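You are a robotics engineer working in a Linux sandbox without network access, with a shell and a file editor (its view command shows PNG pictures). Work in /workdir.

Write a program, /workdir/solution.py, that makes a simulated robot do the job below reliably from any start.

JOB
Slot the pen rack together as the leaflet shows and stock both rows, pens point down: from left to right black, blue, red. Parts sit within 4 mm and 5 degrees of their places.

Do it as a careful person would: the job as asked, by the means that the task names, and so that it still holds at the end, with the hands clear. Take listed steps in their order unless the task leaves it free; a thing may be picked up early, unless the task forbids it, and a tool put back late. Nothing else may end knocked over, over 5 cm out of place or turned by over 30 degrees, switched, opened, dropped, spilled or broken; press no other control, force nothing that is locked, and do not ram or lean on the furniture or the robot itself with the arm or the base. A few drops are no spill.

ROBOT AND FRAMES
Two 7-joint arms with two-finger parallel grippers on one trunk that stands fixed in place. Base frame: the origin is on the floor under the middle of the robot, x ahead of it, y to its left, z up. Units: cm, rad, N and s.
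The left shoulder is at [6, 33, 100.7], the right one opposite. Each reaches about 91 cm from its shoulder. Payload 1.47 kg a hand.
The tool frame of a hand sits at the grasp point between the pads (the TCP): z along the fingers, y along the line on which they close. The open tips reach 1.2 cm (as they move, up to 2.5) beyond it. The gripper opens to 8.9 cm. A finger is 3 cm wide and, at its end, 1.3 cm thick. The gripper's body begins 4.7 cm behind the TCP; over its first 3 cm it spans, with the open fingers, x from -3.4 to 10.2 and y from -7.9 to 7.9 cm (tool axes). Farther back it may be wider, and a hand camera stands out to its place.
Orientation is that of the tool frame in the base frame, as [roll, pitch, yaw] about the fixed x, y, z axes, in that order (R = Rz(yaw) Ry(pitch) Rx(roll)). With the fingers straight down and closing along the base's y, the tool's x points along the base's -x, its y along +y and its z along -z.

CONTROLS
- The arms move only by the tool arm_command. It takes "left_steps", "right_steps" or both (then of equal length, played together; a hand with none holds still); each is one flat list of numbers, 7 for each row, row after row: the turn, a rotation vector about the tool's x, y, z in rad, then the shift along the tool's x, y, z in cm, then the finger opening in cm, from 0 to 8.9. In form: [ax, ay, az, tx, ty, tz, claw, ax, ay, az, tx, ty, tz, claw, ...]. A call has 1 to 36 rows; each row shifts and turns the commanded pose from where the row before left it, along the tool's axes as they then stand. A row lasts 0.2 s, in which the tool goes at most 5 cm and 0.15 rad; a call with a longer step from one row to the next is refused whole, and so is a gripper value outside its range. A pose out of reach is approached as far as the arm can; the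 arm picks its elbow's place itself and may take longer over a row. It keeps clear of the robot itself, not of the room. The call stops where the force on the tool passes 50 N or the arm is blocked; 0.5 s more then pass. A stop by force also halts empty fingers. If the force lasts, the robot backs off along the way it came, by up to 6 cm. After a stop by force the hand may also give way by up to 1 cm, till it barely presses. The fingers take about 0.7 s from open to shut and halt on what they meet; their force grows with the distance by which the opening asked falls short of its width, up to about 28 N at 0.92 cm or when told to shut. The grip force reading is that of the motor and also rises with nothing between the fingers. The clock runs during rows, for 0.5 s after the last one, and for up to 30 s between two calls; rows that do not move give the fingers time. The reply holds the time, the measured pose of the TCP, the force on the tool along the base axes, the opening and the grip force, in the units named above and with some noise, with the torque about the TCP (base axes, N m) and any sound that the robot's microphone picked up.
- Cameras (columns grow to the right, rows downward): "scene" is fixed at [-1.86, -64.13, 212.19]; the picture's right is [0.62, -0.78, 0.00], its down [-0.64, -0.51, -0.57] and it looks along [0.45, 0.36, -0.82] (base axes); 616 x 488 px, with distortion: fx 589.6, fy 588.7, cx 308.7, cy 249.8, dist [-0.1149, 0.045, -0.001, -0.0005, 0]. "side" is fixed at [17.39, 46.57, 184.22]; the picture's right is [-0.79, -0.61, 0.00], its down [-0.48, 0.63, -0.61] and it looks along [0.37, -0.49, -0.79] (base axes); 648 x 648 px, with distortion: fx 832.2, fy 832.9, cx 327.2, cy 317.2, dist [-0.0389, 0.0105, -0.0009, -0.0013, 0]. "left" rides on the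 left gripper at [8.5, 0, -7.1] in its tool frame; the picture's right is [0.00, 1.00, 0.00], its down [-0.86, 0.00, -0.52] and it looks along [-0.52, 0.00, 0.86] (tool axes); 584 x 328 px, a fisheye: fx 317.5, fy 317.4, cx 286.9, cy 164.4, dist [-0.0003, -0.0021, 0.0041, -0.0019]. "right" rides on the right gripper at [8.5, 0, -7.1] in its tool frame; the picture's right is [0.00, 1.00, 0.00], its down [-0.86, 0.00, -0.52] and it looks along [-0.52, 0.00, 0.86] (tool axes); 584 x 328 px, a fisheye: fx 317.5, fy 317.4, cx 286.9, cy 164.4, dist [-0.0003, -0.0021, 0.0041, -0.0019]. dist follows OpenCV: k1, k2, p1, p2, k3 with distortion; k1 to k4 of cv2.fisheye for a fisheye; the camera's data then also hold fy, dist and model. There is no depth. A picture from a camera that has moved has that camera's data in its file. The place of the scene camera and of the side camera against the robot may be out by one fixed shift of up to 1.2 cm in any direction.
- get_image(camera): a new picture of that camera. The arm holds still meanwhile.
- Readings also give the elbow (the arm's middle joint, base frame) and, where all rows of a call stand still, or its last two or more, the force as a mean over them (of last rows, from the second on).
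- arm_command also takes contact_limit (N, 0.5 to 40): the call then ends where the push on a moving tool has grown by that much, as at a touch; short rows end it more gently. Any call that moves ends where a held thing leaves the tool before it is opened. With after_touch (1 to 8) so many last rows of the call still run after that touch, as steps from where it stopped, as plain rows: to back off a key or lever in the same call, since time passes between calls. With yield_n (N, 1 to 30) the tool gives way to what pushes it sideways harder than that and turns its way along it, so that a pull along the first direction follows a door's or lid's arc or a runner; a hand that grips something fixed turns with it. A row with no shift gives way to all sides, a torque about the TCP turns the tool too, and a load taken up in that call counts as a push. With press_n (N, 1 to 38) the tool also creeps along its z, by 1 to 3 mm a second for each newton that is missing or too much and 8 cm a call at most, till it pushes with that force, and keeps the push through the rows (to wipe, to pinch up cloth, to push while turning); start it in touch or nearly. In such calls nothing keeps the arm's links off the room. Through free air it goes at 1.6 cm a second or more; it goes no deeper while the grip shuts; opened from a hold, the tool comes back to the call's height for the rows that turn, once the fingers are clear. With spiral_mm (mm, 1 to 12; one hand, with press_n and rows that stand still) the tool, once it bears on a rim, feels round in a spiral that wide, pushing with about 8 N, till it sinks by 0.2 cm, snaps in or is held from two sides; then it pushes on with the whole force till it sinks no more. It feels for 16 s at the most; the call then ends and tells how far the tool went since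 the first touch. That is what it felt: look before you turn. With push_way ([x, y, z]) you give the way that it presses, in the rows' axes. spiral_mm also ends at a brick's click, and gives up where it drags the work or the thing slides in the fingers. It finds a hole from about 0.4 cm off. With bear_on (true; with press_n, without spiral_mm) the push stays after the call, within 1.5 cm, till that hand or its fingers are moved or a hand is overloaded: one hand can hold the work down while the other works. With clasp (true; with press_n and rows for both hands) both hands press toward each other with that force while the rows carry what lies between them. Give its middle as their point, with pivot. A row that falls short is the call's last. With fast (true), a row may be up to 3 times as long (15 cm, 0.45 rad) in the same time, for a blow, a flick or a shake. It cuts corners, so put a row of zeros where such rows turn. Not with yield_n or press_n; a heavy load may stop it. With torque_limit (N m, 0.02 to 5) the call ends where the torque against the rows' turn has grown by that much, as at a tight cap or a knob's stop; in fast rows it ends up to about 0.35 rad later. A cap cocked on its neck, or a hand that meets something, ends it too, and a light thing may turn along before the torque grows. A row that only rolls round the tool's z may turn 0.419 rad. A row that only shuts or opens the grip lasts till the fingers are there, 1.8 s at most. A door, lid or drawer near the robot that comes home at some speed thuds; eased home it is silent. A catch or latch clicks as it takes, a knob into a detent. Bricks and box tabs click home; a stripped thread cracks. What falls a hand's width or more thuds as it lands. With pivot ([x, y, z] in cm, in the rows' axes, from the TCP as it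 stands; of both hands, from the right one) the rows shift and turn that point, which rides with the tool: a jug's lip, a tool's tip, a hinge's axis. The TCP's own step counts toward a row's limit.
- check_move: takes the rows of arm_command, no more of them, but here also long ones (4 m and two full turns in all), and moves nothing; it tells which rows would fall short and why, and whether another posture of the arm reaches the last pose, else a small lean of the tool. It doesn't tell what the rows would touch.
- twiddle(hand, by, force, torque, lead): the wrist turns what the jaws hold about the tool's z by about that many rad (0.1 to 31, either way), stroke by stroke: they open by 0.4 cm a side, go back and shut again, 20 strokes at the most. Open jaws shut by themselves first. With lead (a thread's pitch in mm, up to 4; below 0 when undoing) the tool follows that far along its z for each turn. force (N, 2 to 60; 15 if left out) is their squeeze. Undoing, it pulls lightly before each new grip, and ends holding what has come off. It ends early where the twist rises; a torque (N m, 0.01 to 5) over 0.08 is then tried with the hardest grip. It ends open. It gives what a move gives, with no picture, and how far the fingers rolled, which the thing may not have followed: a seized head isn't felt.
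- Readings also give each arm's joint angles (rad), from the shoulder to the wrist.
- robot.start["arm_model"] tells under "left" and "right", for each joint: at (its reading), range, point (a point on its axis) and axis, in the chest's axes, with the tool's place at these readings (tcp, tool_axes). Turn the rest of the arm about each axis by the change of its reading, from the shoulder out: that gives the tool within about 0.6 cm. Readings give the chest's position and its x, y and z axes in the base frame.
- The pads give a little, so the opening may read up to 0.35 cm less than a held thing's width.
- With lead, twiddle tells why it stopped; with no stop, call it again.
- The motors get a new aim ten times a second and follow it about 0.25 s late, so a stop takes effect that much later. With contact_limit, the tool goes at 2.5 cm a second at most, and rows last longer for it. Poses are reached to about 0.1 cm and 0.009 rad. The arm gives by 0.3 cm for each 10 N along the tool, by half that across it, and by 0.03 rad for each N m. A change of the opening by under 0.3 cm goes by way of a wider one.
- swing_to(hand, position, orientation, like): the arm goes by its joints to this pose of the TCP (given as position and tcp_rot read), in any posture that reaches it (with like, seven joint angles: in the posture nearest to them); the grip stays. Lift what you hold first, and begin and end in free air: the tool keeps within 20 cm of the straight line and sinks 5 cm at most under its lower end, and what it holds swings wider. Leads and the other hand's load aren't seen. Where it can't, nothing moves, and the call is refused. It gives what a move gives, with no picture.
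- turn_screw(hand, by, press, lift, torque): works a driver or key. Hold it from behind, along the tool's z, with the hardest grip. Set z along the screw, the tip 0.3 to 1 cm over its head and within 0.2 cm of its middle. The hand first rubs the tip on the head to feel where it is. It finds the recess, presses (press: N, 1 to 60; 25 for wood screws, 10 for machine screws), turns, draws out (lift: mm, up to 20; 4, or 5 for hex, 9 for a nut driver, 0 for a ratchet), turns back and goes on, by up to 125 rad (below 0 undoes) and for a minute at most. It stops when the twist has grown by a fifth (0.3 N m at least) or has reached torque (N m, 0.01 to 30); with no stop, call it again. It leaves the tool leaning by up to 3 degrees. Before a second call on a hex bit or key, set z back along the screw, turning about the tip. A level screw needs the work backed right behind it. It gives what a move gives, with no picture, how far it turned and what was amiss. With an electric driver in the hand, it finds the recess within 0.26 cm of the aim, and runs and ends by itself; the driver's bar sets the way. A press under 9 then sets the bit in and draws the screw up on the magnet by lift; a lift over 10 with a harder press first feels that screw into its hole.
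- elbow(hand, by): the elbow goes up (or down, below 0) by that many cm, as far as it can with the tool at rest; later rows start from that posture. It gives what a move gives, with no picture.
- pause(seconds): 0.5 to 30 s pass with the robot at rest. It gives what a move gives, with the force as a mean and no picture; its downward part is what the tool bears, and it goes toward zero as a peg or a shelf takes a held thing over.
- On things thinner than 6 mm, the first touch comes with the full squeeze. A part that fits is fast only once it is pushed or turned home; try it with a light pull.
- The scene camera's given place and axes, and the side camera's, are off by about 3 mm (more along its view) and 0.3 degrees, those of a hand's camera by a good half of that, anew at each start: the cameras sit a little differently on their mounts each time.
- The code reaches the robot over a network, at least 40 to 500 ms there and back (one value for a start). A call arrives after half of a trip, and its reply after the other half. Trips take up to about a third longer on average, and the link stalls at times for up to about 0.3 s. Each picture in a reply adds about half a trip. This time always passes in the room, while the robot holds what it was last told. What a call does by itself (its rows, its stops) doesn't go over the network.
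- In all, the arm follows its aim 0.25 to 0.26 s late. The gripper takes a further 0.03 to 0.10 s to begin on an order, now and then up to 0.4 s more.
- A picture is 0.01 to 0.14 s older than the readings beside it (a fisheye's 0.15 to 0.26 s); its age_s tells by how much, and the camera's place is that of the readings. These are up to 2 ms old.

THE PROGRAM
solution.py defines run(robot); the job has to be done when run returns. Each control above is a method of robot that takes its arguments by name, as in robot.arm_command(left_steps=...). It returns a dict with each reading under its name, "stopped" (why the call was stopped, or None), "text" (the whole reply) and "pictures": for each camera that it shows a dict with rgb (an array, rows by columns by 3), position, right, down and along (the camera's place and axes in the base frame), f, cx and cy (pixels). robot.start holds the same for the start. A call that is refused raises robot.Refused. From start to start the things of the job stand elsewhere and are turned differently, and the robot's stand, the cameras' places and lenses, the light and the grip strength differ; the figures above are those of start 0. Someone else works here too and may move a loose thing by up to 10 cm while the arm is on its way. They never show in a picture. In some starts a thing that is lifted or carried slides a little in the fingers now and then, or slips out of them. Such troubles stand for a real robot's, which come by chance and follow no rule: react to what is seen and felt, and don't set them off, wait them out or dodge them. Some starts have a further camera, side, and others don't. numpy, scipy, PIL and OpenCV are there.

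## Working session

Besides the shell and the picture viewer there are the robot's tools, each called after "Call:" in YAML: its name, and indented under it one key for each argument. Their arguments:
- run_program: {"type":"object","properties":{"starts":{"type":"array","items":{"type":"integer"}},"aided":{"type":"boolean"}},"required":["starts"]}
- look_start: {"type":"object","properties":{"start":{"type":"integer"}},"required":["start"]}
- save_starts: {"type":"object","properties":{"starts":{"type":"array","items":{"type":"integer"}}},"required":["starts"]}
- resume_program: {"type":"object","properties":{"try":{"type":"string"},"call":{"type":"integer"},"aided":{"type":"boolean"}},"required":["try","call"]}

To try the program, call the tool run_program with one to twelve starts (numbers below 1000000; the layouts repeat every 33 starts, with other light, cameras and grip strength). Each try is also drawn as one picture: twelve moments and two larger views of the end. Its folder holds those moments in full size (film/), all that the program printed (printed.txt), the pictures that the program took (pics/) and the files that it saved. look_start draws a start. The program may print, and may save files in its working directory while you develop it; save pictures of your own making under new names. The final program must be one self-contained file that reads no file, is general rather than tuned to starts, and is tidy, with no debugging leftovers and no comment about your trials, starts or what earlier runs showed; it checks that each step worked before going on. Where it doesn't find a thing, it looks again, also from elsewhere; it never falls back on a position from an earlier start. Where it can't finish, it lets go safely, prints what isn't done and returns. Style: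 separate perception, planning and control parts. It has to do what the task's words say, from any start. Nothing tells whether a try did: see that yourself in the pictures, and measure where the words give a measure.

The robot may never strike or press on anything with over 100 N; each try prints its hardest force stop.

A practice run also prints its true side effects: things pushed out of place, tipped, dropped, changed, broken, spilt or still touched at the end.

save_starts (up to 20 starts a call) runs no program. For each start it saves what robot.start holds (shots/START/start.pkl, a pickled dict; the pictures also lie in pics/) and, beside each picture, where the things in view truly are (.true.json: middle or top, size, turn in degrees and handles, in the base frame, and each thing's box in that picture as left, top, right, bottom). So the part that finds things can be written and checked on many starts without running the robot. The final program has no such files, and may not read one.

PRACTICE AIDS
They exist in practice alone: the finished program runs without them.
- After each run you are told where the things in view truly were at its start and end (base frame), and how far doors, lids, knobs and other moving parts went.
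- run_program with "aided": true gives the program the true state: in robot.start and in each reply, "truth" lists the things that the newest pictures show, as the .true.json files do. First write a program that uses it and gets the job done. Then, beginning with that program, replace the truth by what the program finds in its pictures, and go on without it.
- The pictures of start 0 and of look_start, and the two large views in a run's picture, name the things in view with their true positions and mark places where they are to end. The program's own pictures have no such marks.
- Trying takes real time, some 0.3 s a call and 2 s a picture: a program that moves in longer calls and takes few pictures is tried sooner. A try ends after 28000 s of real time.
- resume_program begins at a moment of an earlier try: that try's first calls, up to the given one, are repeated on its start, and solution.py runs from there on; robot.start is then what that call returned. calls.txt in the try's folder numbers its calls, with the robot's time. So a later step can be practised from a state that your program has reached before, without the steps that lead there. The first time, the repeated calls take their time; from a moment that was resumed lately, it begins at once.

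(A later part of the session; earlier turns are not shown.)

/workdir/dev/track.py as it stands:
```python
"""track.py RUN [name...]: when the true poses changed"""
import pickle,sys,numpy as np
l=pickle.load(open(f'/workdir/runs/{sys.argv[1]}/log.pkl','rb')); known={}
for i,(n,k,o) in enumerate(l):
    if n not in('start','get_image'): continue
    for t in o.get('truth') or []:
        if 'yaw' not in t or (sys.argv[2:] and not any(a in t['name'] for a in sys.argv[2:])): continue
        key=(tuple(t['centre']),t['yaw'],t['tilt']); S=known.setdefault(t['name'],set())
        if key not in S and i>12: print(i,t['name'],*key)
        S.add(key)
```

Call:
run_program:
  starts: [1,13,4]
  aided: true

```text
start 1: the program ran to its end; ended at 399 s after 219 calls; force stops 0; side effects: rack plate is still touched; picture: runs/017_start1/film.png
truly, at the start (base frame, cm): side panel middle [57.1, 26.6, 80.8], turned 0.0 degrees; hole plate middle [72.9, -3.1, 75.4], turned -94.0 degrees; side panel middle [61.6, 26.6, 80.8], turned -180.0 degrees; hole plate middle [79.1, -3.5, 75.4], turned -94.0 degrees; header panel middle [66.5, 26.6, 80.8], turned -90.0 degrees; click pen middle [57.8, -13.7, 81.7], turned -115.0 degrees; click pen middle [56.2, -17.5, 81.7], turned -45.0 degrees; click pen middle [54.5, -21.1, 81.7], turned 25.0 degrees; click pen middle [62.2, -15.5, 81.7], turned 95.0 degrees; click pen middle [60.3, -19.4, 81.7], turned 165.0 degrees; click pen middle [58.6, -23.3, 81.7], turned -125.0 degrees; panel holder middle [61.6, 26.6, 75.0], turned -90.0 degrees; pen rack base middle [61.0, 2.0, 76.7], turned -90.0 degrees
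truly, at the end (base frame, cm): side panel middle [61.0, 8.6, 80.8], turned -90.0 degrees; hole plate middle [72.8, -3.0, 77.8], turned -94.0 degrees; side panel middle [61.0, -4.6, 80.8], turned -90.0 degrees; hole plate middle [57.1, 2.0, 80.2], turned -90.0 degrees; header panel middle [66.8, 26.6, 80.8], turned -90.0 degrees; click pen middle [57.8, -13.7, 81.7], turned -115.0 degrees; click pen middle [56.2, -17.5, 81.7], turned -45.0 degrees; click pen middle [54.5, -21.1, 81.7], turned 25.0 degrees; click pen middle [62.2, -15.5, 81.7], turned 95.0 degrees; click pen middle [60.3, -19.4, 81.7], turned 165.0 degrees; click pen middle [58.6, -23.3, 81.7], turned -125.0 degrees; plate rest middle [76.0, -3.3, 74.6], turned -94.0 degrees; pen rack base middle [61.0, 2.0, 76.7], turned -90.0 degrees; leaflet middle [95.8, -6.4, 87.3], turned -86.0 degrees; pen block middle [58.3, -18.4, 76.5], turned -115.0 degrees; panel holder middle [61.6, 26.6, 75.0], turned -90.0 degrees
solution.py:194: RuntimeWarning: invalid value encountered in sqrt
  - b[:, :, i] * size[:, :, j] - b[:, :, j] * size[:, :, i] - 1e-4) / np.sqrt(1.0001 - r * r)
solution.py:180: RuntimeWarning: invalid value encountered in minimum
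  np.minimum.at(result, theirs, separation(self.frames[mine], self.halves[mine], frames[theirs], halves[theirs]))
^^^^^^^^^^^^^^^^^^^^^^^^^^^^
  File "solution.py", line 1333, in travel
    route = plan_route(hand.body(), hand.aim, goal, self.obstacles(hand))
  File "solution.py", line 1052, in plan_route
    raise Blocked("there is no free way for the arm")
<run_path>.Blocked: there is no free way for the arm

start 13: the program ran to its end; ended at 431 s after 273 calls; force stops 0; side effects: click pen black is still touched; picture: runs/017_start13/film.png
truly, at the start (base frame, cm): side panel middle [56.5, 24.1, 80.8], turned -14.0 degrees; hole plate middle [76.0, -7.0, 75.4], turned -88.0 degrees; side panel middle [60.9, 23.0, 80.8], turned 166.0 degrees; hole plate middle [82.2, -6.7, 75.4], turned -88.0 degrees; header panel middle [65.6, 21.8, 80.8], turned -104.0 degrees; click pen middle [60.6, -17.1, 81.7], turned -88.0 degrees; click pen middle [60.8, -21.2, 81.7], turned -18.0 degrees; click pen middle [60.9, -25.3, 81.7], turned 52.0 degrees; click pen middle [65.3, -16.7, 81.7], turned 122.0 degrees; click pen middle [65.4, -21.1, 81.7], turned -168.0 degrees; click pen middle [65.6, -25.4, 81.7], turned -98.0 degrees; arm sleeve pack middle [33.0, 65.0, 97.6]; arm sleeve pack middle [17.0, 65.0, 98.1], turned -1.0 degrees; date bag middle [31.0, 65.6, 65.4], turned 3.0 degrees; pen block middle [63.1, -21.1, 76.5], turned -88.0 degrees; pen rack base middle [61.0, -3.0, 76.7], turned -90.0 degrees
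truly, at the end (base frame, cm): side panel middle [61.0, 3.6, 80.8], turned -90.0 degrees; hole plate middle [62.6, -3.0, 83.6], turned -90.0 degrees; side panel middle [61.0, -9.6, 80.8], turned -90.0 degrees; hole plate middle [57.1, -3.0, 80.2], turned -90.0 degrees; header panel middle [66.0, -3.0, 89.0], turned -90.0 degrees; click pen middle [60.6, -17.1, 81.7], turned -89.0 degrees; click pen middle [60.8, -21.2, 81.7], turned -18.0 degrees; click pen middle [60.9, -25.3, 81.7], turned 52.0 degrees; click pen middle [65.3, -16.8, 81.7], turned 121.0 degrees; click pen middle [65.4, -21.1, 81.7], turned -168.0 degrees; click pen middle [62.5, 0.6, 85.5], turned 149.0 degrees; pen rack base middle [61.0, -3.0, 76.7], turned -90.0 degrees; panel holder middle [61.0, 22.9, 75.0], turned -104.0 degrees; plate rest middle [79.1, -6.9, 74.6], turned -88.0 degrees; pen block middle [63.1, -21.1, 76.5], turned -88.0 degrees; leaflet middle [96.5, -8.2, 87.3], turned -90.0 degrees
 self.insert(hand, seat, inverse(home) @ transfer.goal)
    ~~~~~~~~~~~^^^^^^^^^^^^^^^^^^^^^^^^^^^^^^^^^^^^^^^^^^^
  File "solution.py", line 1535, in insert
    raise Trouble(f"the {seat.name} does not go all the way in")
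<run_path>.Trouble: the black pen of the back row does not go all the way in

start 4: the program ran to its end; ended at 135 s after 72 calls; force stops 0; side effects: rack plate is still touched; picture: runs/017_start4/film.png
truly, at the start (base frame, cm): side panel middle [60.6, 28.5, 80.8], turned 19.0 degrees; hole plate middle [81.5, 1.0, 75.4], turned -71.0 degrees; side panel middle [64.8, 30.0, 80.8], turned -161.0 degrees; hole plate middle [87.4, 3.0, 75.4], turned -71.0 degrees; header panel middle [69.4, 31.5, 80.8], turned -71.0 degrees; click pen middle [63.5, -11.6, 81.7], turned -100.0 degrees; click pen middle [63.0, -15.7, 81.7], turned -30.0 degrees; click pen middle [62.3, -19.7, 81.7], turned 40.0 degrees; click pen middle [68.2, -12.2, 81.7], turned 110.0 degrees; click pen middle [67.5, -16.4, 81.7], turned -180.0 degrees; click pen middle [66.9, -20.7, 81.7], turned -110.0 degrees; panel holder middle [64.8, 30.0, 75.0], turned -71.0 degrees; pen rack base middle [66.0, 7.0, 76.7], turned -90.0 degrees
truly, at the end (base frame, cm): side panel middle [60.6, 28.5, 80.8], turned 19.0 degrees; hole plate middle [82.0, 47.2, 78.6], turned -105.0 degrees; side panel middle [64.8, 30.0, 80.8], turned -161.0 degrees; hole plate middle [87.4, 3.0, 75.4], turned -71.0 degrees; header panel middle [69.4, 31.5, 80.8], turned -71.0 degrees; click pen middle [63.5, -11.6, 81.7], turned -100.0 degrees; click pen middle [63.0, -15.7, 81.7], turned -30.0 degrees; click pen middle [62.3, -19.7, 81.7], turned 40.0 degrees; click pen middle [68.2, -12.2, 81.7], turned 110.0 degrees; click pen middle [67.5, -16.4, 81.7], turned -180.0 degrees; click pen middle [66.9, -20.7, 81.7], turned -110.0 degrees; panel holder middle [64.8, 30.0, 75.0],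 turned -71.0 degrees; pen block middle [65.2, -16.0, 76.5], turned -100.0 degrees; pen rack base middle [66.0, 7.0, 76.7], turned -90.0 degrees
~^^^^^^^^^^^^^^^^^^^^^^^^^^^^^^^^^^^^^^^^^^^^^^^^
  File "solution.py", line 1267, in go
    raise Trouble(f"the {self.name} arm {stopped}")
<run_path>.Trouble: the left arm stopped in row 32 (left hand): the arm was blocked (forearm on something outside); the commanded pose is now the measured one
```

```bash
cat /tmp/dry.txt | cut -c1-200
```

```text
 0 Blocked('there is no free way for the arm') fill travel plan_route sim 100 cpu 10 pics 18 calls 39 si:l1.2 si:l0.3
 1 ok sim 518 cpu 30 pics 79 calls 212 si:l1.3 si:l0.8 ho:r1.3 ho:l0.7 he:l1.5 pe:r1.4 pe:r1.2 pe:r1.0 pe:r1.7 pe:r1.2 pe:r1.4
 2 ok sim 526 cpu 26 pics 79 calls 213 si:l1.3 si:l0.8 ho:r1.5 ho:l1.0 he:l1.4 pe:r1.4 pe:r1.1 pe:r1.0 pe:r1.7 pe:r1.2 pe:r1.4
 3 ok sim 533 cpu 24 pics 79 calls 214 si:l0.9 si:l1.6 ho:r1.6 ho:r1.2 he:l1.5 pe:r1.4 pe:r1.2 pe:r1.2 pe:r1.6 pe:r1.2 pe:r1.4
 4 ok sim 588 cpu 28 pics 87 calls 241 ho:l0.9 ho:l0.4 si:l1.3 si:l0.8 ho:l1.3 ho:l1.4 he:l1.2 pe:r1.4 pe:r1.1 pe:r1.0 pe:r1.7 pe:r1.2 pe:r1.4
 5 Blocked('there is no free way for the arm') fill travel plan_route sim 450 cpu 25 pics 71 calls 184 ho:l1.1 si:l1.3 si:l0.3 ho:r1.3 ho:l1.4 he:l1.3 pe:l1.4 pe:l1.2 pe:l1.2 pe:r1.6
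 6 Trouble('no hand can take the hole plate to its place') stage_plates stage pick pick sim 79 cpu 9 pics 12 calls 29 ho:l0.8 ho:l-inf
 7 Blocked('there is no free way for the arm') fill travel plan_route sim 215 cpu 12 pics 34 calls 82 si:l1.3 si:l0.3 ho:r1.1 ho:r1.1
 8 ok sim 531 cpu 23 pics 79 calls 213 si:l1.3 si:l0.8 ho:r1.5 ho:r1.1 he:l1.2 pe:r1.4 pe:r1.1 pe:r1.0 pe:r1.7 pe:r1.2 pe:r1.4
 9 Blocked('there is no free way for the arm') fill travel plan_route sim 307 cpu 16 pics 52 calls 122 si:l1.3 si:l0.8 ho:l1.5 ho:l1.7 he:l1.7 pe:r1.4
10 ok sim 552 cpu 23 pics 83 calls 227 ho:l0.9 si:l1.3 si:l0.2 ho:l1.3 ho:l1.0 he:l1.1 pe:r1.3 pe:r1.1 pe:r1.0 pe:r1.7 pe:r1.2 pe:r1.4
11 Blocked('there is no free way for the arm') fill travel plan_route sim 101 cpu 8 pics 18 calls 39 si:l1.2 si:l-1.1
12 ok sim 530 cpu 22 pics 79 calls 214 si:l1.3 si:l0.9 ho:l1.6 ho:l1.2 he:l1.6 pe:r1.4 pe:r1.1 pe:r1.0 pe:r1.7 pe:r1.2 pe:r1.4
13 ok sim 515 cpu 24 pics 79 calls 213 si:l1.3 si:l0.1 ho:r1.5 ho:r1.2 he:l1.4 pe:r1.4 pe:r1.1 pe:r1.0 pe:r1.6 pe:r1.0 pe:r1.4
14 ok sim 532 cpu 23 pics 79 calls 213 si:l0.9 si:l0.8 ho:l1.6 ho:l0.7 he:l1.5 pe:r1.4 pe:r1.2 pe:r1.2 pe:r1.6 pe:r1.2 pe:r1.4
15 ok sim 544 cpu 23 pics 79 calls 217 si:l1.3 si:l0.9 ho:l1.6 ho:l1.0 he:l1.5 pe:r1.4 pe:r1.1 pe:l1.0 pe:r1.7 pe:r1.2 pe:r1.4
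16 Blocked('there is no free way for the arm') fill travel plan_route sim 128 cpu 11 pics 22 calls 53 ho:l1.4 si:l1.3 si:l0.1
17 ok sim 518 cpu 25 pics 79 calls 216 si:l1.3 si:l0.8 ho:l1.5 ho:l0.9 he:l1.7 pe:l1.4 pe:r1.2 pe:r1.2 pe:l1.7 pe:r1.2 pe:r1.4
18 ok sim 527 cpu 24 pics 79 calls 213 si:l1.3 si:l0.3 ho:r1.0 ho:l1.0 he:l1.5 pe:r1.4 pe:r1.1 pe:r1.0 pe:r1.6 pe:r1.0 pe:r1.4
19 ok sim 525 cpu 23 pics 79 calls 213 si:l1.3 si:l0.5 ho:r1.6 ho:r1.4 he:l1.4 pe:r1.4 pe:r1.1 pe:r0.9 pe:r1.6 pe:r1.1 pe:r1.4
20 ok sim 512 cpu 20 pics 79 calls 213 si:l1.3 si:l0.8 ho:l1.5 ho:l1.1 he:l1.6 pe:r1.3 pe:r1.2 pe:r1.2 pe:r1.6 pe:r1.2 pe:r1.4
21 ok sim 506 cpu 22 pics 79 calls 213 si:l1.3 si:l0.4 ho:r1.0 ho:r0.5 he:r1.1 pe:r1.4 pe:r1.2 pe:r1.2 pe:r1.6 pe:r1.2 pe:r1.4
22 Blocked('there is no free way for the arm') stage_plates stage travel plan_route sim 60 cpu 7 pics 10 calls 23 ho:l1.4
23 ok sim 534 cpu 27 pics 79 calls 215 si:l1.3 si:l0.8 ho:r1.7 ho:r1.0 he:l1.4 pe:r1.4 pe:r1.1 pe:r1.0 pe:r1.7 pe:r1.2 pe:r1.4
24 ok sim 527 cpu 24 pics 83 calls 226 ho:r1.2 si:l1.3 si:l0.2 ho:r1.3 ho:r0.7 he:l1.0 pe:r1.4 pe:r1.1 pe:r1.0 pe:r1.7 pe:r1.2 pe:r1.4
25 ok sim 528 cpu 24 pics 79 calls 213 si:l1.3 si:l0.8 ho:r1.3 ho:r0.8 he:l1.5 pe:r1.4 pe:r1.1 pe:r1.0 pe:r1.7 pe:r1.1 pe:r1.4
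26 Blocked('there is no free way for the arm') fill travel plan_route sim 101 cpu 8 pics 18 calls 39 si:l1.3 si:l0.4
27 Blocked('there is no free way for the arm') fill travel plan_route sim 112 cpu 7 pics 18 calls 40 si:l1.2 si:l0.5
28 ok sim 519 cpu 24 pics 79 calls 216 si:l1.3 si:l0.8 ho:l1.4 ho:l0.9 he:l1.6 pe:l1.4 pe:r1.2 pe:r1.2 pe:l1.7 pe:r1.2 pe:r1.4
29 ok sim 528 cpu 22 pics 79 calls 214 si:l1.3 si:l0.5 ho:l1.1 ho:l0.7 he:l1.0 pe:r1.4 pe:r1.1 pe:r1.0 pe:r1.7 pe:r1.2 pe:r1.4
30 ok sim 527 cpu 23 pics 79 calls 213 si:l1.3 si:l0.7 ho:l1.6 ho:r1.2 he:l1.5 pe:r1.4 pe:r1.1 pe:r1.0 pe:r1.7 pe:r1.1 pe:r1.4
31 Blocked('there is no free way for the arm') fill pick pick travel plan_route sim 379 cpu 19 pics 60 calls 150 si:l1.3 si:l0.8 ho:r1.4 ho:l0.9 he:l1.2 pe:r1.4 pe:r1.1 pe:l1.0
32 Blocked('there is no free way for the arm') fill travel plan_route sim 102 cpu 9 pics 18 calls 39 si:l1.3 si:l0.5
```

```bash
cd /workdir && sed -i 's/stopped in row \([0-9]*\) ([a-z]* hand): the force on the tool changed.*/TOUCH \1/' runs/017*/notes.txt && grep -v "travel\|trim\|swung" runs/017_start13/notes.txt | sed -n '26,400p' | tr -s ' ' | cut -c1-170 | grep -v "contact_limit.* gap [0-9.]* $" | head -190
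```

```text
[55 107s] pen black [ 65.43 -25.28 74.62 0.23 0.85 1.48] [ 9 16 7 10 52 25] [18 21 16 16 80 45] 0.59
[55 107s] later [76.04 -6.9 75.47 0.01 -0.05 2.28] 1.14
[55 107s] later [82.25 -6.66 75.47 -0.01 0.03 2.31] 1.48
[55 107s] pick side panel left 1.31 [ 1.2 0. 8.3 180. 0. 0. ] 0.5
[60 115s] measure side panel [56.52 24.17 74.58 0.2 0.14 75.69] d [ 0.02 0.01 -0.01 0.31 0.06 0.08] [94] [155] 0.59
[63 119s] measure side panel [56.52 24.17 74.53 0. 0.09 75.59] d [ 0. 0.01 -0.05 -0.2 -0.05 -0.1 ] [92 94] [154 105] 0.7
[65 123s] at [ 0.05 -0.03 0.01 -0.21 0.26 0.3 ]
[66 124s] gripped 0.5 [-0.4 0.9 0.3] [ 0.05 -0.04 0.01 -0.21 0.26 0.3 ]
[68 126s] measure side panel [56.49 24. 78.25 -0.31 0.54 75.43] d [ 0. -0.02 -0.14 -0.1 -0.45 -0.15] [61] [79] 0.73
[74 137s] measure base [60.98 -2.97 74.02 0.05 0.1 -0.09] d [ 0.02 0.02 -0.01 -0.05 0.18 -0. ] [235 251] [259 273] 0.91
[74 137s] measure side panel [61.03 3.81 77. 0.03 -0.89 -0.42] d [-0.03 0.02 -0.03 0.16 0.51 0.23] [74 89] [ 79 118] 0.81
[78 143s] l arm_c {'contact_limit': 2.0} [62.37 3.54 84.07] F [ 0.4 0.2 -1. ] gap 0.46 TOUCH 7
[78 143s] peck 0 0 depth 0.08 [[ 0.07 -0.06 -0.08]
 [ 0.07 -0.11 -0.06]] [ 0.4 0.2 -1. ]
[80 143s] measure base [60.98 -2.99 74.02 -0.02 0.07 -0.06] d [ 0. -0.03 0. -0.07 -0.03 0.03] [242 238] [275 257] 0.89
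[80 143s] measure side panel [61.05 3.57 75.89 0.05 0.31 0.22] d [-0. -0.03 0.07 -0.1 -0.12 -0.07] [69 76] [78 93] 0.82
[82 148s] l arm_c {'contact_limit': 2.0} [62.33 3.6 83.85] F [-1.7 0.4 0.5] gap 0.46 TOUCH 10
[82 148s] peck 1 0 depth 0.37 [[ 0.02 -0.02 -0.37]
 [ 0.02 0.01 -0.32]] [-1.7 0.4 0.5]
[84 151s] l arm_c {'contact_limit': 3.0} [62.34 3.6 82.8 ] F [ 0. -0.2 -0.9] gap 0.46 TOUCH 7
[84 151s] home 3.0 [ 0.04 -0. 0. -0.11 0.19 -0.12] [ 0. -0.2 -0.9]
[89 156s] measure base [60.97 -2.97 74.02 0. 0.07 -0.09] d [-0.02 0.02 -0.01 0.03 -0. -0.03] [254 242] [291 258] 0.9
[89 156s] measure side panel [61.04 3.6 74.64 -0.07 0.25 -0.2 ] d [ 0.02 -0.03 0.02 0.04 -0.01 0.01] [92 91] [114 107] 0.81
[89 156s] SEATED left side panel [ 0.06 -0.04 0.02] [-0.07 0.18 -0.11]
[89 156s] pick side panel left 0.14 [ 1.2 0. 10.4 180. -5. 0. ] 0.5
[94 163s] measure side panel [ 60.85 23.01 74.57 -0.05 0.18 -104.56] d [ 0. -0.05 -0.03 -0.21 0.03 -0.32] [93] [139] 0.65
[97 168s] measure side panel [ 60.87 23.01 74.63 -0.16 0.03 -104.43] d [-0. 0.03 0.05 -0.11 -0.15 0.13] [92 93] [138 97] 0.77
[99 172s] l arm_c {'contact_limit': 3.0} [60.7 21.75 85.44] F [ 0.9 -0.5 1.1] gap 2.4 TOUCH 11
[99 172s] at [ 0.09 -0.12 -0.41 0.04 0.13 0.32]
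[100 173s] gripped 0.53 [0.1 0. 0.6] [ 0.08 -0.11 -0.4 0.04 0.13 0.32]
[102 175s] measure side panel [ 60.79 23.06 78.01 -0.55 0.31 -104.42] d [-0.04 0.02 0.03 -0.36 -0.28 0.09] [87] [93] 0.89
[108 188s] measure base [60.98 -2.98 74.02 0.07 0. -0.03] d [ 0.01 -0.01 -0. 0.06 -0.07 0.06] [168 212] [215 248] 0.81
[108 188s] measure side panel [61.21 -9.69 77.25 -0.09 0.26 0.33] d [ 0.18 -0.02 -0.09 0.2 -0.24 -0.43] [77 84] [ 85 133] 0.72
[112 196s] peck 0 0 depth 0.54 [[-0.03 -0.05 -0.54]
 [-0.03 -0.04 -0.55]] [ 0.2 -0.2 -0.1]
[114 199s] l arm_c {'contact_limit': 3.0} [62.06 -9.5 85.47] F [ 0.1 -0.5 1.3] gap 0.48 TOUCH 8
[114 199s] home 3.0 [-0.03 0.01 0.13 -0.52 0.03 0.09] [ 0.1 -0.5 1.3]
[119 204s] measure base [60.98 -2.98 74.01 0.09 -0. -0.08] d [-0.01 -0. -0. 0.02 -0.01 -0.05] [199 208] [253 250] 0.8
[119 204s] measure side panel [60.99 -9.57 74.54 -0.13 0.44 0.01] d [ 0.05 0.02 -0.19 0.3 0.41 0.01] [53 70] [ 79 127] 0.58
[119 204s] SEATED right side panel [ 0.03 0.02 -0.06] [-0.22 0.45 0.1 ]
[119 204s] pick hole plate right 1.48 [ 0.04 0. 2.37 180. -27.5 0. ] 5.74
[124 213s] measure hole plate [82.31 -6.73 75.51 0.02 -0.02 2.17] d [ 0.06 -0.08 0.04 0.03 -0.05 -0.14] [194] [194] 0.97
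[127 216s] measure hole plate [82.29 -6.75 75.6 0.01 -0.01 2.16] d [-0.02 -0.01 0.08 -0.01 0.02 -0.01] [193 105] [194 111] 0.96
[131 222s] at [-0.11 0. 0.06 -0.05 -0.23 -0.33]
[132 223s] gripped 5.77 [-0.1 0.1 0.3] [-0.08 0.05 0.05 0.24 0.11 0.13]
[134 225s] measure hole plate [82.19 -6.73 78.07 0.13 0.04 2. ] d [-0.05 0.01 0.07 -0.27 -0.05 0.06] [91] [97] 0.89
[140 235s] measure base [60.96 -3.03 73.98 -0.04 -0.07 -0.24] d [-0.02 -0.05 -0.03 -0.13 -0.06 -0.16] [114 64] [143 85] 0.76
[140 235s] measure side panel [61.01 3.59 74.57 0.15 0.11 -0.27] d [-0.03 0.04 -0.03 0.26 0. 0.08] [73 57] [83 99] 0.7
[140 235s] measure side panel [60.9 -9.67 74.58 -0.09 0.1 -0.27] d [-0.06 -0.06 0.06 0.17 -0.28 -0.13] [73 98] [ 88 116] 0.82
[140 235s] measure hole plate [56.86 -2.93 82.11 -0.13 -0.61 0.12] d [-0.04 -0.01 0. -0.22 0.49 -0.03] [ 79 116] [101 136] 0.81
[144 242s] peck 0 0 depth 0.4 [[ 0.04 -0.08 -0.4 ]
 [ 0.09 -0.04 0.42]] [0.1 0.3 0.7]
[146 242s] measure base [60.97 -3.03 73.99 0. -0.1 -0.21] d [ 0.01 -0. 0.01 0.04 -0.03 0.03] [114 56] [141 82] 0.75
[146 242s] measure side panel [61.02 3.59 74.56 0.22 0.05 -0.16] d [ 0. -0. -0.02 0.03 -0.03 0.08] [65 49] [75 84] 0.7
[146 242s] measure side panel [60.91 -9.7 74.6 -0.29 -0.02 -0.14] d [ 0. -0.02 0.02 -0.24 -0.09 0.1 ] [65 95] [ 84 112] 0.8
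[146 242s] measure hole plate [57.07 -3.06 81.2 -3.8 0.01 -0.14] d [-0.01 -0.01 0.01 -0.1 0.13 -0.21] [80 88] [ 99 119] 0.75
[148 245s] peck 0 1 depth 0.42 [[-0.03 -0.05 -0.41]
 [-0.03 -0.04 -0.42]] [-0.5 0.2 0.9]
[150 248s] r arm_c {'contact_limit': 3.0} [57.1 -3.01 82.7 ] F [-0.4 0.8 1.5] gap 5.77 TOUCH 8
[150 248s] home 3.0 [ 0.04 0.03 0.08 -0.27 0.04 0.15] [-0.4 0.8 1.5]
[155 253s] measure base [60.97 -3.02 73.99 -0. -0.04 -0.26] d [ 0.01 0.01 0. -0. 0.06 -0.05] [ 57 120] [ 80 143] 0.78
[155 253s] measure hole plate [57.07 -3.04 80.25 -0.15 0.23 -0.03] d [ 0.01 -0.07 -0.05 0.12 0.22 0.07] [ 99 110] [155 113] 0.77
[155 253s] SEATED front hole plate [ 0.05 -0.05 0.03] [-0.15 0.26 0.23]
[155 253s] pick hole plate right 1.17 [ 0.06 1.8 2.69 180. -20. 0. ] 2.14
[160 259s] measure hole plate [76.04 -6.91 75.51 0.01 -0. 2.19] d [-0. -0. 0.04 -0. 0.05 -0.09] [194] [194] 0.97
[163 262s] measure hole plate [76.05 -6.97 75.54 -0.04 -0.01 2.22] d [ 0. -0.06 0.03 -0.05 -0.01 0.02] [188 83] [194 115] 0.86
[167 268s] at [ 0.05 0. -0.16 0.03 -0.02 -0.06]
[168 269s] gripped 2.14 [ 0.3 0.2 -0.1] [ 0.07 0. -0.18 0.03 -0.02 -0.06]
[170 271s] measure hole plate [75.95 -7.09 77.9 0.07 -0.05 2.16] d [-0.06 0.04 0.04 0.05 0.04 0.15] [100] [108] 0.88
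[176 279s] measure base [60.97 -3. 73.97 0.05 -0.07 -0.12] d [-0. 0.02 -0.02 0.06 -0.03 0.14] [ 93 122] [124 166] 0.73
[176 279s] measure side panel [61.02 3.59 74.56 0.26 0.02 0.45] d [ 0. -0.02 0.01 -0.01 -0.05 0.53] [66 80] [ 70 117] 0.76
[176 279s] measure side panel [60.98 -9.62 74.56 0.42 0.04 -0.16] d [ 0.05 0.05 -0.02 0.66 0.04 -0.1 ] [72 50] [79 68] 0.8
[176 279s] measure hole plate [62.5 -3.01 86. -0.3 -0.68 -0.17] d [-0.03 -0.03 0.03 -0.26 0.63 -0.2 ] [ 84 119] [110 153] 0.76
[180 285s] r arm_c {'contact_limit': 2.0} [62.94 -1.1 87.83] F [-0.4 0. -0.9] gap 2.14 TOUCH 6
[180 285s] peck 0 0 depth 0.02 [[ 0.1 -0.05 -0.02]
 [ 0.16 0.01 0.76]] [-0.4 0. -0.9]
[182 285s] measure base [60.95 -2.98 73.97 0.02 -0.01 -0.19] d [-0.02 0.02 0. -0.03 0.06 -0.07] [ 80 110] [121 164] 0.66
[182 285s] measure side panel [61. 3.55 74.56 -0.06 -0.04 0.33] d [-0.01 -0.06 0. -0.29 -0.12 -0.05] [56 70] [ 66 102] 0.73
[182 285s] measure side panel [60.95 -9.62 74.57 0.41 0.06 -0.07] d [-0. -0.01 0. 0.02 -0.03 0.15] [55 46] [64 60] 0.78
[182 285s] measure hole plate [62.8 -3.08 84.97 -3.33 0.31 -0.19] d [ 0.02 0. 0.01 -0.04 -0.23 0.25] [81 76] [103 109] 0.72
[184 291s] peck 1 0 depth 0.58 [[ 0.06 0.04 -0.58]
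 [ 0.02 0.11 0.26]] [-1.1 -0.1 -0.6]
[186 291s] measure base [60.96 -2.97 73.98 0.03 -0.02 -0.2 ] d [ 0. 0.01 0.01 0.01 -0.01 -0.01] [ 64 105] [110 158] 0.62
[186 291s] measure side panel [61.02 3.57 74.58 -0.08 -0.04 0.23] d [ 0.01 0.01 0.01 -0.03 0.01 -0.09] [61 69] [ 72 104] 0.72
[186 291s] measure side panel [60.98 -9.6 74.57 0.37 0.02 0.05] d [ 0.02 0.01 -0. -0.06 -0.04 0.13] [55 44] [64 59] 0.77
[186 291s] measure hole plate [62.69 -2.96 84.44 -3.63 -0.44 -0.2 ] d [ 0.02 -0.01 0.01 0.05 0.06 -0.09] [75 77] [103 104] 0.72
[188 295s] peck 0 1 depth 0.51 [[-0.09 0.03 -0.58]
 [-0.08 0.06 -0.51]] [-0.1 0.1 -0.3]
[190 298s] r arm_c {'contact_limit': 3.0} [62.77 -1.12 86.64] F [ 0.2 -0.1 -0.6] gap 2.14 TOUCH 9
[190 298s] home 3.0 [ 0.05 0.06 0.04 -0.16 0.2 0.04] [ 0.2 -0.1 -0.6]
[195 302s] measure base [60.95 -2.99 73.97 0.02 -0.01 -0.19] d [-0. -0.02 -0. -0.01 0.01 0.02] [90 70] [144 103] 0.63
[195 302s] measure hole plate [62.61 -2.96 83.64 -0.06 -0.24 -0.14] d [-0.04 -0.01 -0.03 0.08 -0.43 0.01] [85 84] [134 114] 0.67
[195 302s] SEATED back hole plate [0. 0.04 0.01] [-0.08 -0.23 0.05]
[195 302s] pick header left 1.36 [ 0. 0. 11.3 180. -20. -90. ] 0.5
[200 312s] measure header [ 65.14 21.91 74.62 0.03 7.08 -14.41] d [-0.16 0.03 -0.02 -0.05 4.03 -0.04] [102] [124] 0.79
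[203 316s] measure header [ 65.16 21.92 74.58 0.03 6.9 -14.39] d [ 0.03 0.01 -0.03 -0.01 -0.18 0.02] [103 86] [124 95] 0.84
[205 320s] at [-0.08 -0.37 -0.32 -0.15 0.11 -0.16]
[206 321s] gripped 0.5 [-2. 0.7 -0.1] [-0.1 -0.33 -0.28 0. -0.23 -0.26]
[208 323s] measure header [ 65.72 22.27 77.6 2.33 -0.1 -14.34] d [ 0.04 -0.03 -0.12 -0.13 -2.38 0.1 ] [30] [30] 0.86
[214 337s] measure base [60.97 -2.98 73.99 0.07 -0.13 0.02] d [ 0.02 0.01 0.01 0.04 -0.12 0.21] [ 69 135] [ 81 174] 0.78
[214 337s] measure side panel [60.98 3.67 74.63 0.79 -0.09 -0.14] d [-0.02 0.11 0.04 0.84 0.06 -0.6 ] [28 37] [33 67] 0.62
[214 337s] measure side panel [61.01 -9.55 74.58 0.36 -0.02 -0.11] d [-0. 0.06 -0. -0.04 0.08 -0.39] [21 51] [31 84] 0.6
[214 337s] measure header [66.24 -3.43 88.18 -2.3 -0.27 -0.35] d [0. 0.01 0.08 0.15 2.33 0.06] [29 49] [ 30 100] 0.58
[219 351s] peck 0 0 depth 0.34 [[ 0.08 0.2 -0.34]
 [ 0.04 0.15 0.51]] [-1. -0.2 -1.3]
[221 351s] measure base [60.97 -2.97 74. 0.02 -0.14 -0.08] d [-0.01 0.01 0.01 -0.05 -0.01 -0.1 ] [ 31 136] [ 41 173] 0.76
[221 351s] measure side panel [60.99 3.72 74.62 0.47 -0.09 -0.09] d [ 0.01 0.03 -0.02 -0.28 0. 0.15] [18 41] [21 66] 0.64
[221 351s] measure side panel [61.04 -9.51 74.57 0.06 0.01 -0.09] d [ 0.04 0.02 -0.02 -0.25 0.04 0.13] [22 39] [30 69] 0.59
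[221 351s] measure header [66.02 -2.92 84.99 -3.13 0.1 0.19] d [ 0.1 0.02 -0.02 -0.19 -0.26 -0.22] [30 37] [30 86] 0.55
[223 356s] peck 0 1 depth 0.63 [[-0.11 0.22 -0.6 ]
 [-0.05 0.16 -0.63]] [ 0.3 0.5 -0.7]
[225 360s] l arm_c {'contact_limit': 3.0} [65.92 -2.5 94.34] F [ 0.4 0.8 -0.2] gap 0.43 TOUCH 8
[225 360s] home 3.0 [ 0.04 0.18 0.06 0.06 -0.36 0.15] [ 0.4 0.8 -0.2]
[230 365s] measure base [60.97 -2.97 73.99 0.02 -0.11 -0.11] d [ 0. 0. -0.01 -0.01 0.03 -0.03] [ 84 134] [103 173] 0.78
[230 365s] measure header [65.98 -3.01 83. 0.18 0.08 0.04] d [-0.05 -0.21 0.1 0.11 0.55 0. ] [62 35] [64 66] 0.72
[230 365s] SEATED header [-0.01 -0.03 0.16] [0.17 0.2 0.15]
[230 365s] pick pen right 1.46 [ -0.44 0. 12.42 180. -20. 0. ] 1.1
[236 379s] measure pen [ 65.65 -25.14 74.61 0.76 0.02 1.48] d [ 0.22 0.13 -0.01 0.52 -0.83 -0. ] [43] [80] 0.51
[239 383s] measure pen [ 65.64 -25.2 74.73 0.53 0.12 1.48] d [-0.01 -0.06 0.13 -0.22 0.1 0. ] [42 60] [80 80] 0.62
[241 388s] at [-0.13 -0.18 0.11 -0.15 0.16 0.01]
[242 389s] gripped 1.13 [ 0.1 -0.9 -0.2] [-0.11 -0.18 0.11 -0.15 0.16 0.01]
[244 391s] measure pen [ 65.74 -25.35 80.95 -0.74 0.16 121.41] d [ 0.04 0.05 -0.12 -0.41 -0.68 -0.15] [52] [92] 0.54
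[247 398s] measure base [60.97 -2.97 74.01 -0.01 -0. -0.18] d [ 0. -0. 0.02 -0.03 0.11 -0.06] [43] [57] 0.69
[247 398s] measure hole plate [62.67 -2.97 83.7 -0.11 0.06 -0.09] d [ 0.04 -0.04 0.02 -0.02 0.3 0.04] [71] [77] 0.87
[247 398s] measure pen [61.35 0.66 85.94 0.57 7.15 0.29] d [ 0.54 -0.03 -0.69 0.3 -7.28 0.13] [53] [85] 0.59
[251 404s] r arm_c {'contact_limit': 2.0} [62.02 0.75 96.18] F [-0.6 -0.3 1.1] gap 1.06 TOUCH 3
[251 404s] peck 0 0 depth -1.02 [[0.16 0.14 1.02]] [-0.6 -0.3 1.1]
[255 408s] measure base [60.98 -2.99 74.01 0. 0.06 -0.09] d [ 0.01 -0.02 -0. 0.01 0.06 0.09] [48 51] [64 94] 0.61
[255 408s] measure hole plate [62.63 -3.02 83.7 0.44 1.22 0.13] d [-0.06 -0.03 0.01 0.54 1.09 0.12] [146 118] [162 137] 0.87
[255 408s] measure pen [63.36 0.75 84.27 0.49 -3.44 0.06] d [-0.31 -0.1 0.65 0.63 3.77 0.23] [35 53] [86 69] 0.55
[257 413s] r arm_c {'contact_limit': 2.0} [61.87 0.35 96.27] F [ 0.6 -0.5 0.6] gap 1.06 TOUCH 8
[257 413s] peck 1 0 depth -0.3 [[-0.22 -0.31 0.3 ]] [ 0.6 -0.5 0.6]
[259 413s] measure base [60.95 -2.97 74. -0.01 0.07 -0.18] d [-0.03 0.02 -0. -0.01 0.01 -0.09] [43 45] [57 94] 0.56
[259 413s] measure hole plate [62.57 -3.02 83.69 -0.24 -0.03 -0.01] d [-0.03 -0.01 -0. -0.67 -1.26 -0.04] [111 125] [117 138] 0.91
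[259 413s] measure pen [62.43 0.03 84.24 -1.15 0.4 -0.25] d [-0.04 0.15 0.04 -0.4 0.21 -0.14] [47 44] [89 69] 0.56
[261 417s] peck 2 0 depth 0.57 [[-0.1 -0.02 -0.57]] [-0.4 -0.5 -0.1]
[263 422s] r arm_c {'contact_limit': 3.0} [62.05 0.64 90.77] F [0.2 0.6 0.1] gap 1.06 TOUCH 5
[263 422s] home 3.0 [-0. -0.07 0.33 -0.03 0.29 -0.1 ] [0.2 0.6 0.1]
[265 422s] measure base [60.96 -2.97 74. 0.01 0.04 -0.12] d [ 0. -0. 0. 0.02 -0.02 0.06] [44 42] [54 93] 0.57
[265 422s] measure hole plate [62.57 -3. 83.69 -0.17 -0.26 -0.03] d [ 0.01 0.03 -0. 0.05 -0.2 -0.08] [ 61 124] [ 66 134] 0.9
[265 422s] measure pen [62.49 0.81 78.76 0.93 1.41 -0.28] d [ 0.08 -0.07 0.01 0.91 -1.06 0.34] [34 21] [44 33] 0.67
[267 426s] r arm_c {'contact_limit': 6.0} [61.87 0.63 90.76] F [-0.5 0.6 1. ] gap 1.06 TOUCH 8
[267 426s] home 6.0 [ 0.02 0.02 0.36 0.15 -0.18 -0.13] [-0.5 0.6 1. ]
[269 426s] measure base [60.93 -2.97 74. -0.01 0.05 -0.25] d [-0.02 0.01 0. -0.02 0.01 -0.14] [41 44] [52 94] 0.56
[269 426s] measure hole plate [62.56 -3.03 83.69 -0.15 0.07 -0.05] d [ 0.01 -0.03 -0. 0.03 0.32 0.11] [ 88 128] [114 136] 0.85
[269 426s] measure pen [62.64 0.65 78.78 0.24 -0.15 -0.25] d [ 0.01 0. -0.01 0.08 0.01 0.03] [29 22] [45 33] 0.61
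[271 430s] r arm_c {'contact_limit': 10.0} [61.93 0.63 90.74] F [-0.4 -0.6 0.4] gap 1.06 TOUCH 10
[271 430s] home 10.0 [-0.01 -0.04 0.35 -0.07 0.31 -0.03] [-0.4 -0.6 0.4]
[273 430s] measure base [60.97 -2.95 74.01 0.01 0.09 -0.13] d [0.03 0.01 0. 0.02 0.03 0.12] [42 41] [54 94] 0.54
[273 430s] measure hole plate [62.57 -3. 83.68 -0.06 -0.05 0.01] d [-0.03 0.01 -0.01 0.07 -0.15 -0.06] [ 63 129] [ 69 134] 0.92
[273 430s] measure pen [62.51 0.56 78.77 -0.38 0.88 -0.28] d [ 0.03 -0.03 -0.01 -0.29 -0.51 -0.1 ] [28 22] [44 35] 0.6
Traceback (most recent call last):
 File "solution.py", line 1613, in run
 try: _run(REC)
 ~~~~^^^^^
 File "solution.py", line 1566, in run
 Job(robot).work()
 ~~~~~~~~~~~~~~~^^
 File "solution.py", line 1560, in work
 self.fill(seat)
 ~~~~~~~~~^^^^^^
 File "solution.py", line 1547, in fill
 self.insert(hand, seat, inverse(home) @ transfer.goal)
 ~~~~~~~~~~~^^^^^^^^^^^^^^^^^^^^^^^^^^^^^^^^^^^^^^^^^^^
 File "solution.py", line 1535, in insert
 raise Trouble(f"the {seat.name} does not go all the way in")
<run_path>.Trouble: the black pen of the back row does not go all the way in
[273 430s] cpu 54
```

View /workdir/runs/017_start4/film.png

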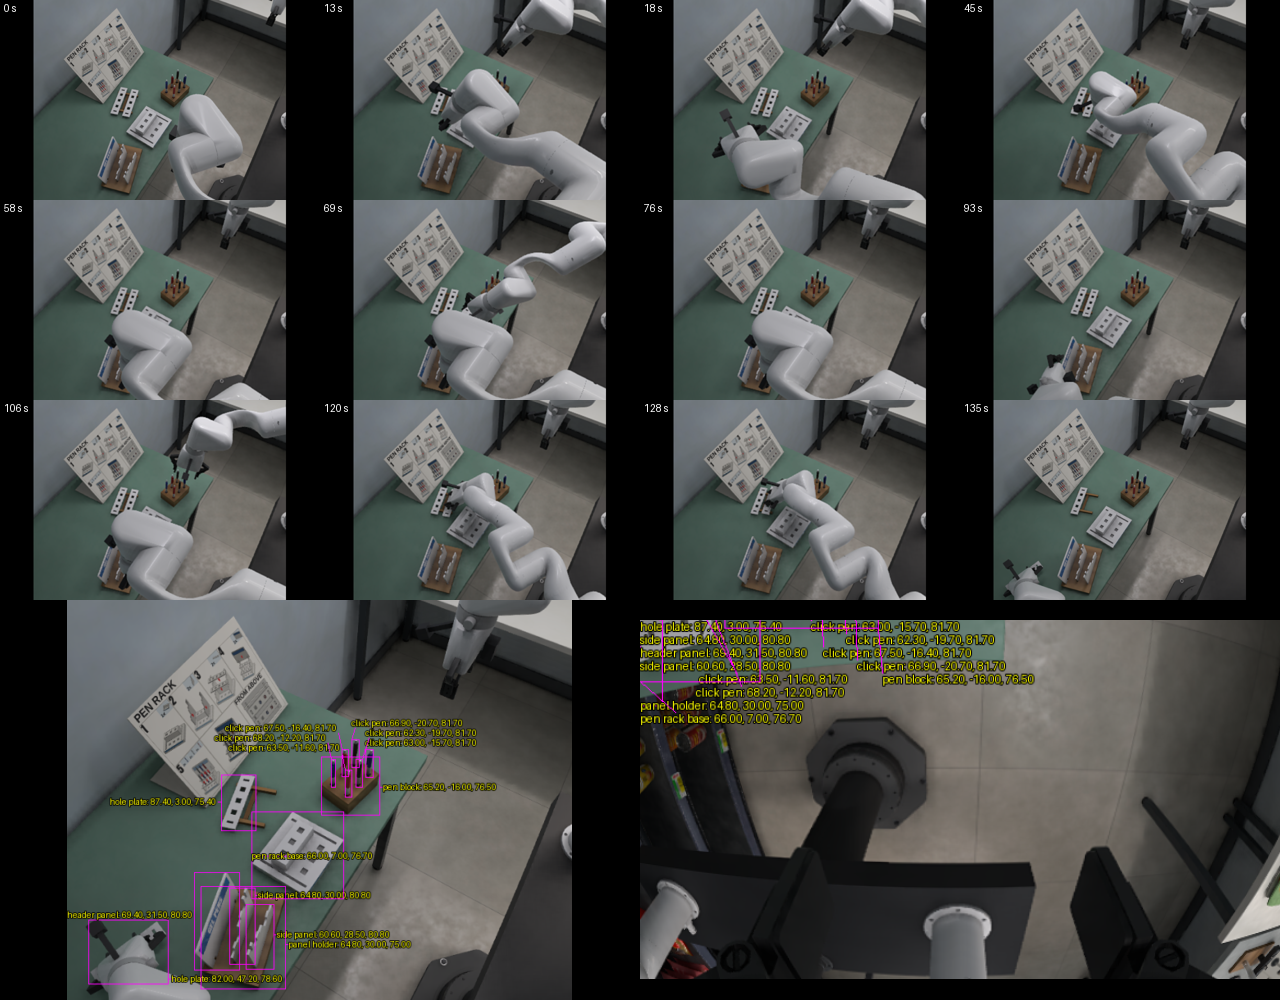

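```bash
cd /workdir && tail -32 runs/017_start4/notes.txt | tr -s ' ' | cut -c1-200 | head -20; python3 dev/track.py 017_start13 header; grep -n "travel\|swung" runs/017_start1/notes.txt | tail -8 | tr -s ' '| cut -c1-170; grep "peck\|SEATED\|home\| at \|pick" runs/017_start1/notes.txt | tr -s ' '| cut -c1-170
```

```text
[63 118s] l travel 1 [ 81.17 0.88 80.57 179.97 -42.46 19.42] q [ 0.53 1.25 -0.06 0.75 -0.74 0.76 1.32]
[64 118s] measure hole plate [81.58 0.93 75.62 -0.05 -0.02 19.36] d [-0.01 -0.04 0.04 -0.05 0. -0.04] [181 76] [194 88] 0.9
[65 120s] trim [-0.07 0.03 0.03] [0.03 0.14 0.08]
[66 121s] trim [-0.01 0.01 -0.04] [0.03 0.14 0.08]
[67 122s] trim [-0.01 0.02 -0.05] [0.03 0.14 0.08]
[68 124s] l arm_c {'contact_limit': 3.0} [81.25 0.82 78.01] F [-0.5 -0.5 0.4] gap 6.01 
[68 124s] at [ 0.02 -0. 0. 0.11 -0.12 -0.01]
[69 126s] gripped 5.77 [-0.4 0.5 1.3] [ 0.04 0.01 -0.02 0.11 -0.12 -0.01]
[72 135s] l arm_c {} [81.71 47.34 81.18] F [ 0.9 -0.3 0.4] gap 5.77 the left forearm leant on something, up to 21 N | stops so far: 1 | stopped in row 32 (left hand): the arm was blocked (forearm on s
Traceback (most recent call last):
 File "solution.py", line 1613, in run
 try: _run(REC)
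 ~~~~^^^^^
 File "solution.py", line 1566, in run
 Job(robot).work()
 ~~~~~~~~~~~~~~~^^
 File "solution.py", line 1558, in work
 self.stage_plates()
 ~~~~~~~~~~~~~~~~~^^
 File "solution.py", line 1485, in stage_plates
102 header panel (65.9, 21.7, 80.8) -104.0 7
208 header panel (65.6, 21.8, 83.7) -104.0 0
211 header panel (66.2, -3.2, 94.3) -90.0 2
214 header panel (66.2, -3.2, 94.4) -90.0 2
220 header panel (66.0, -2.5, 91.1) -90.0 3
229 header panel (66.0, -3.0, 89.0) -90.0 0
255 header panel (66.0, -3.2, 89.1) -90.0 0
194:[180 342s] r travel 4 [ 57.39 2.04 84.96 179.68 -20.28 0.17] q [ 1.34 0.63 -0.77 1.85 0.36 0.56 0.45]
195:[183 346s] l travel 1 [ 69.18 12.7 94.15 135.28 28.19 11.17] q [0.01 0.87 0.04 1.03 0.84 1.52 0.27]
230:[205 378s] r travel 2 [ 49.65 -32.51 107.55 -179.79 0. 0. ] q [ 1.25 -0.34 -1.05 1.88 -0.29 1.44 0.26]
231:[206 381s] swung [ 0.06 -0.14 -0.04 1.87 -0.01 1.41 0.03]
232:[208 384s] l travel 1 [ 70.15 1.99 94.25 166.79 -12.78 -0.69] q [ 0.53 0.67 -0.16 1.28 0.28 0.93 0.24]
234:[211 387s] l travel 1 [ 73.42 1.19 80.21 -179.68 -20.4 -4.18] q [ 0.65 0.96 -0.28 1.23 0.12 0.65 0.38]
254: self.travel(hand, hand.tool_for(moved(transfer.goal, hover * Z)))
256: File "solution.py", line 1333, in travel
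[56 124s] pick side panel left 1.3 [ 1.9 0. 9. 180. 0. 0. ] 0.5
[66 150s] at [-0.04 -0.01 0.03 -0.06 -0.06 0.21]
[79 174s] peck 0 0 depth 0.46 [[-0.04 -0.09 -0.46]
[81 178s] home 3.0 [-0.04 -0.08 0.1 -0.1 0.04 -0.05] [-0.3 0.7 1.2]
[86 183s] SEATED left side panel [-0.02 -0.01 0.04] [ 0.21 -0.16 -0.03]
[86 183s] pick side panel left 1.0 [ 1.2 0. 9. 180. 0. 0. ] 0.5
[96 202s] at [0.03 0.04 0.01 0.1 0.21 0.01]
[107 222s] peck 0 0 depth 0.2 [[-0.07 0.01 -0.2 ]
[111 227s] peck 1 0 depth 0.16 [[-0.11 -0.04 -0.16]
[115 233s] peck 2 0 depth 0.15 [[-0.07 0.03 -0.15]
[119 238s] peck 3 0 depth 0.0 [[-0.08 -0.13 -0. ]
[123 244s] peck 4 0 depth 0.11 [[ 0.01 -0.08 -0.11]
[129 257s] peck 5 0 depth 0.13 [[ 0.04 -0.02 -0.13]
[133 262s] peck 6 0 depth 0.02 [[ 0.06 -0.03 -0.02]
[137 268s] peck 7 0 depth 0.21 [[-0.15 0.05 -0.21]
[141 274s] peck 8 0 depth -0.02 [[ 0.01 -0.11 0.02]
[145 280s] peck 9 0 depth 0.21 [[-0.11 -0.01 -0.21]
[149 285s] peck 10 0 depth -0.04 [[ 0.05 -0.04 0.04]
[156 302s] peck 11 0 depth 0.64 [[-0. -0. -0.64]
[158 306s] home 3.0 [-0.02 -0.03 -0.05 -0.08 -0.36 0.07] [ 0. -0.4 1.2]
[163 312s] SEATED right side panel [ 0.01 -0.03 0.01] [-3.37 0.04 -0.11]
[163 312s] pick hole plate right 1.14 [ 0.19 0. 2.33 180. -20. 0. ] 5.74
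[175 331s] at [ 0.23 0.02 0.01 -0.18 -0.13 0. ]
[188 354s] peck 0 0 depth 0.61 [[ 0.11 -0.05 -0.61]
[192 359s] peck 0 1 depth 0.23 [[ 0.04 0.09 -0.42]
[196 364s] peck 1 1 depth 0.55 [[ 0.05 -0.07 -0.52]
[198 368s] home 3.0 [ 0.07 -0.05 0.08 0.21 0.22 0.11] [0. 0.1 0.5]
[203 373s] SEATED front hole plate [ 0.06 -0.06 0.05] [0.11 0.05 0.26]
[203 373s] pick hole plate left 0.57 [ 0.35 4.52 1.9 180. -20. 0. ] 7.57
[216 395s] at [ 0.21 -0.08 -0.02 -0.13 0.09 0.06]
```

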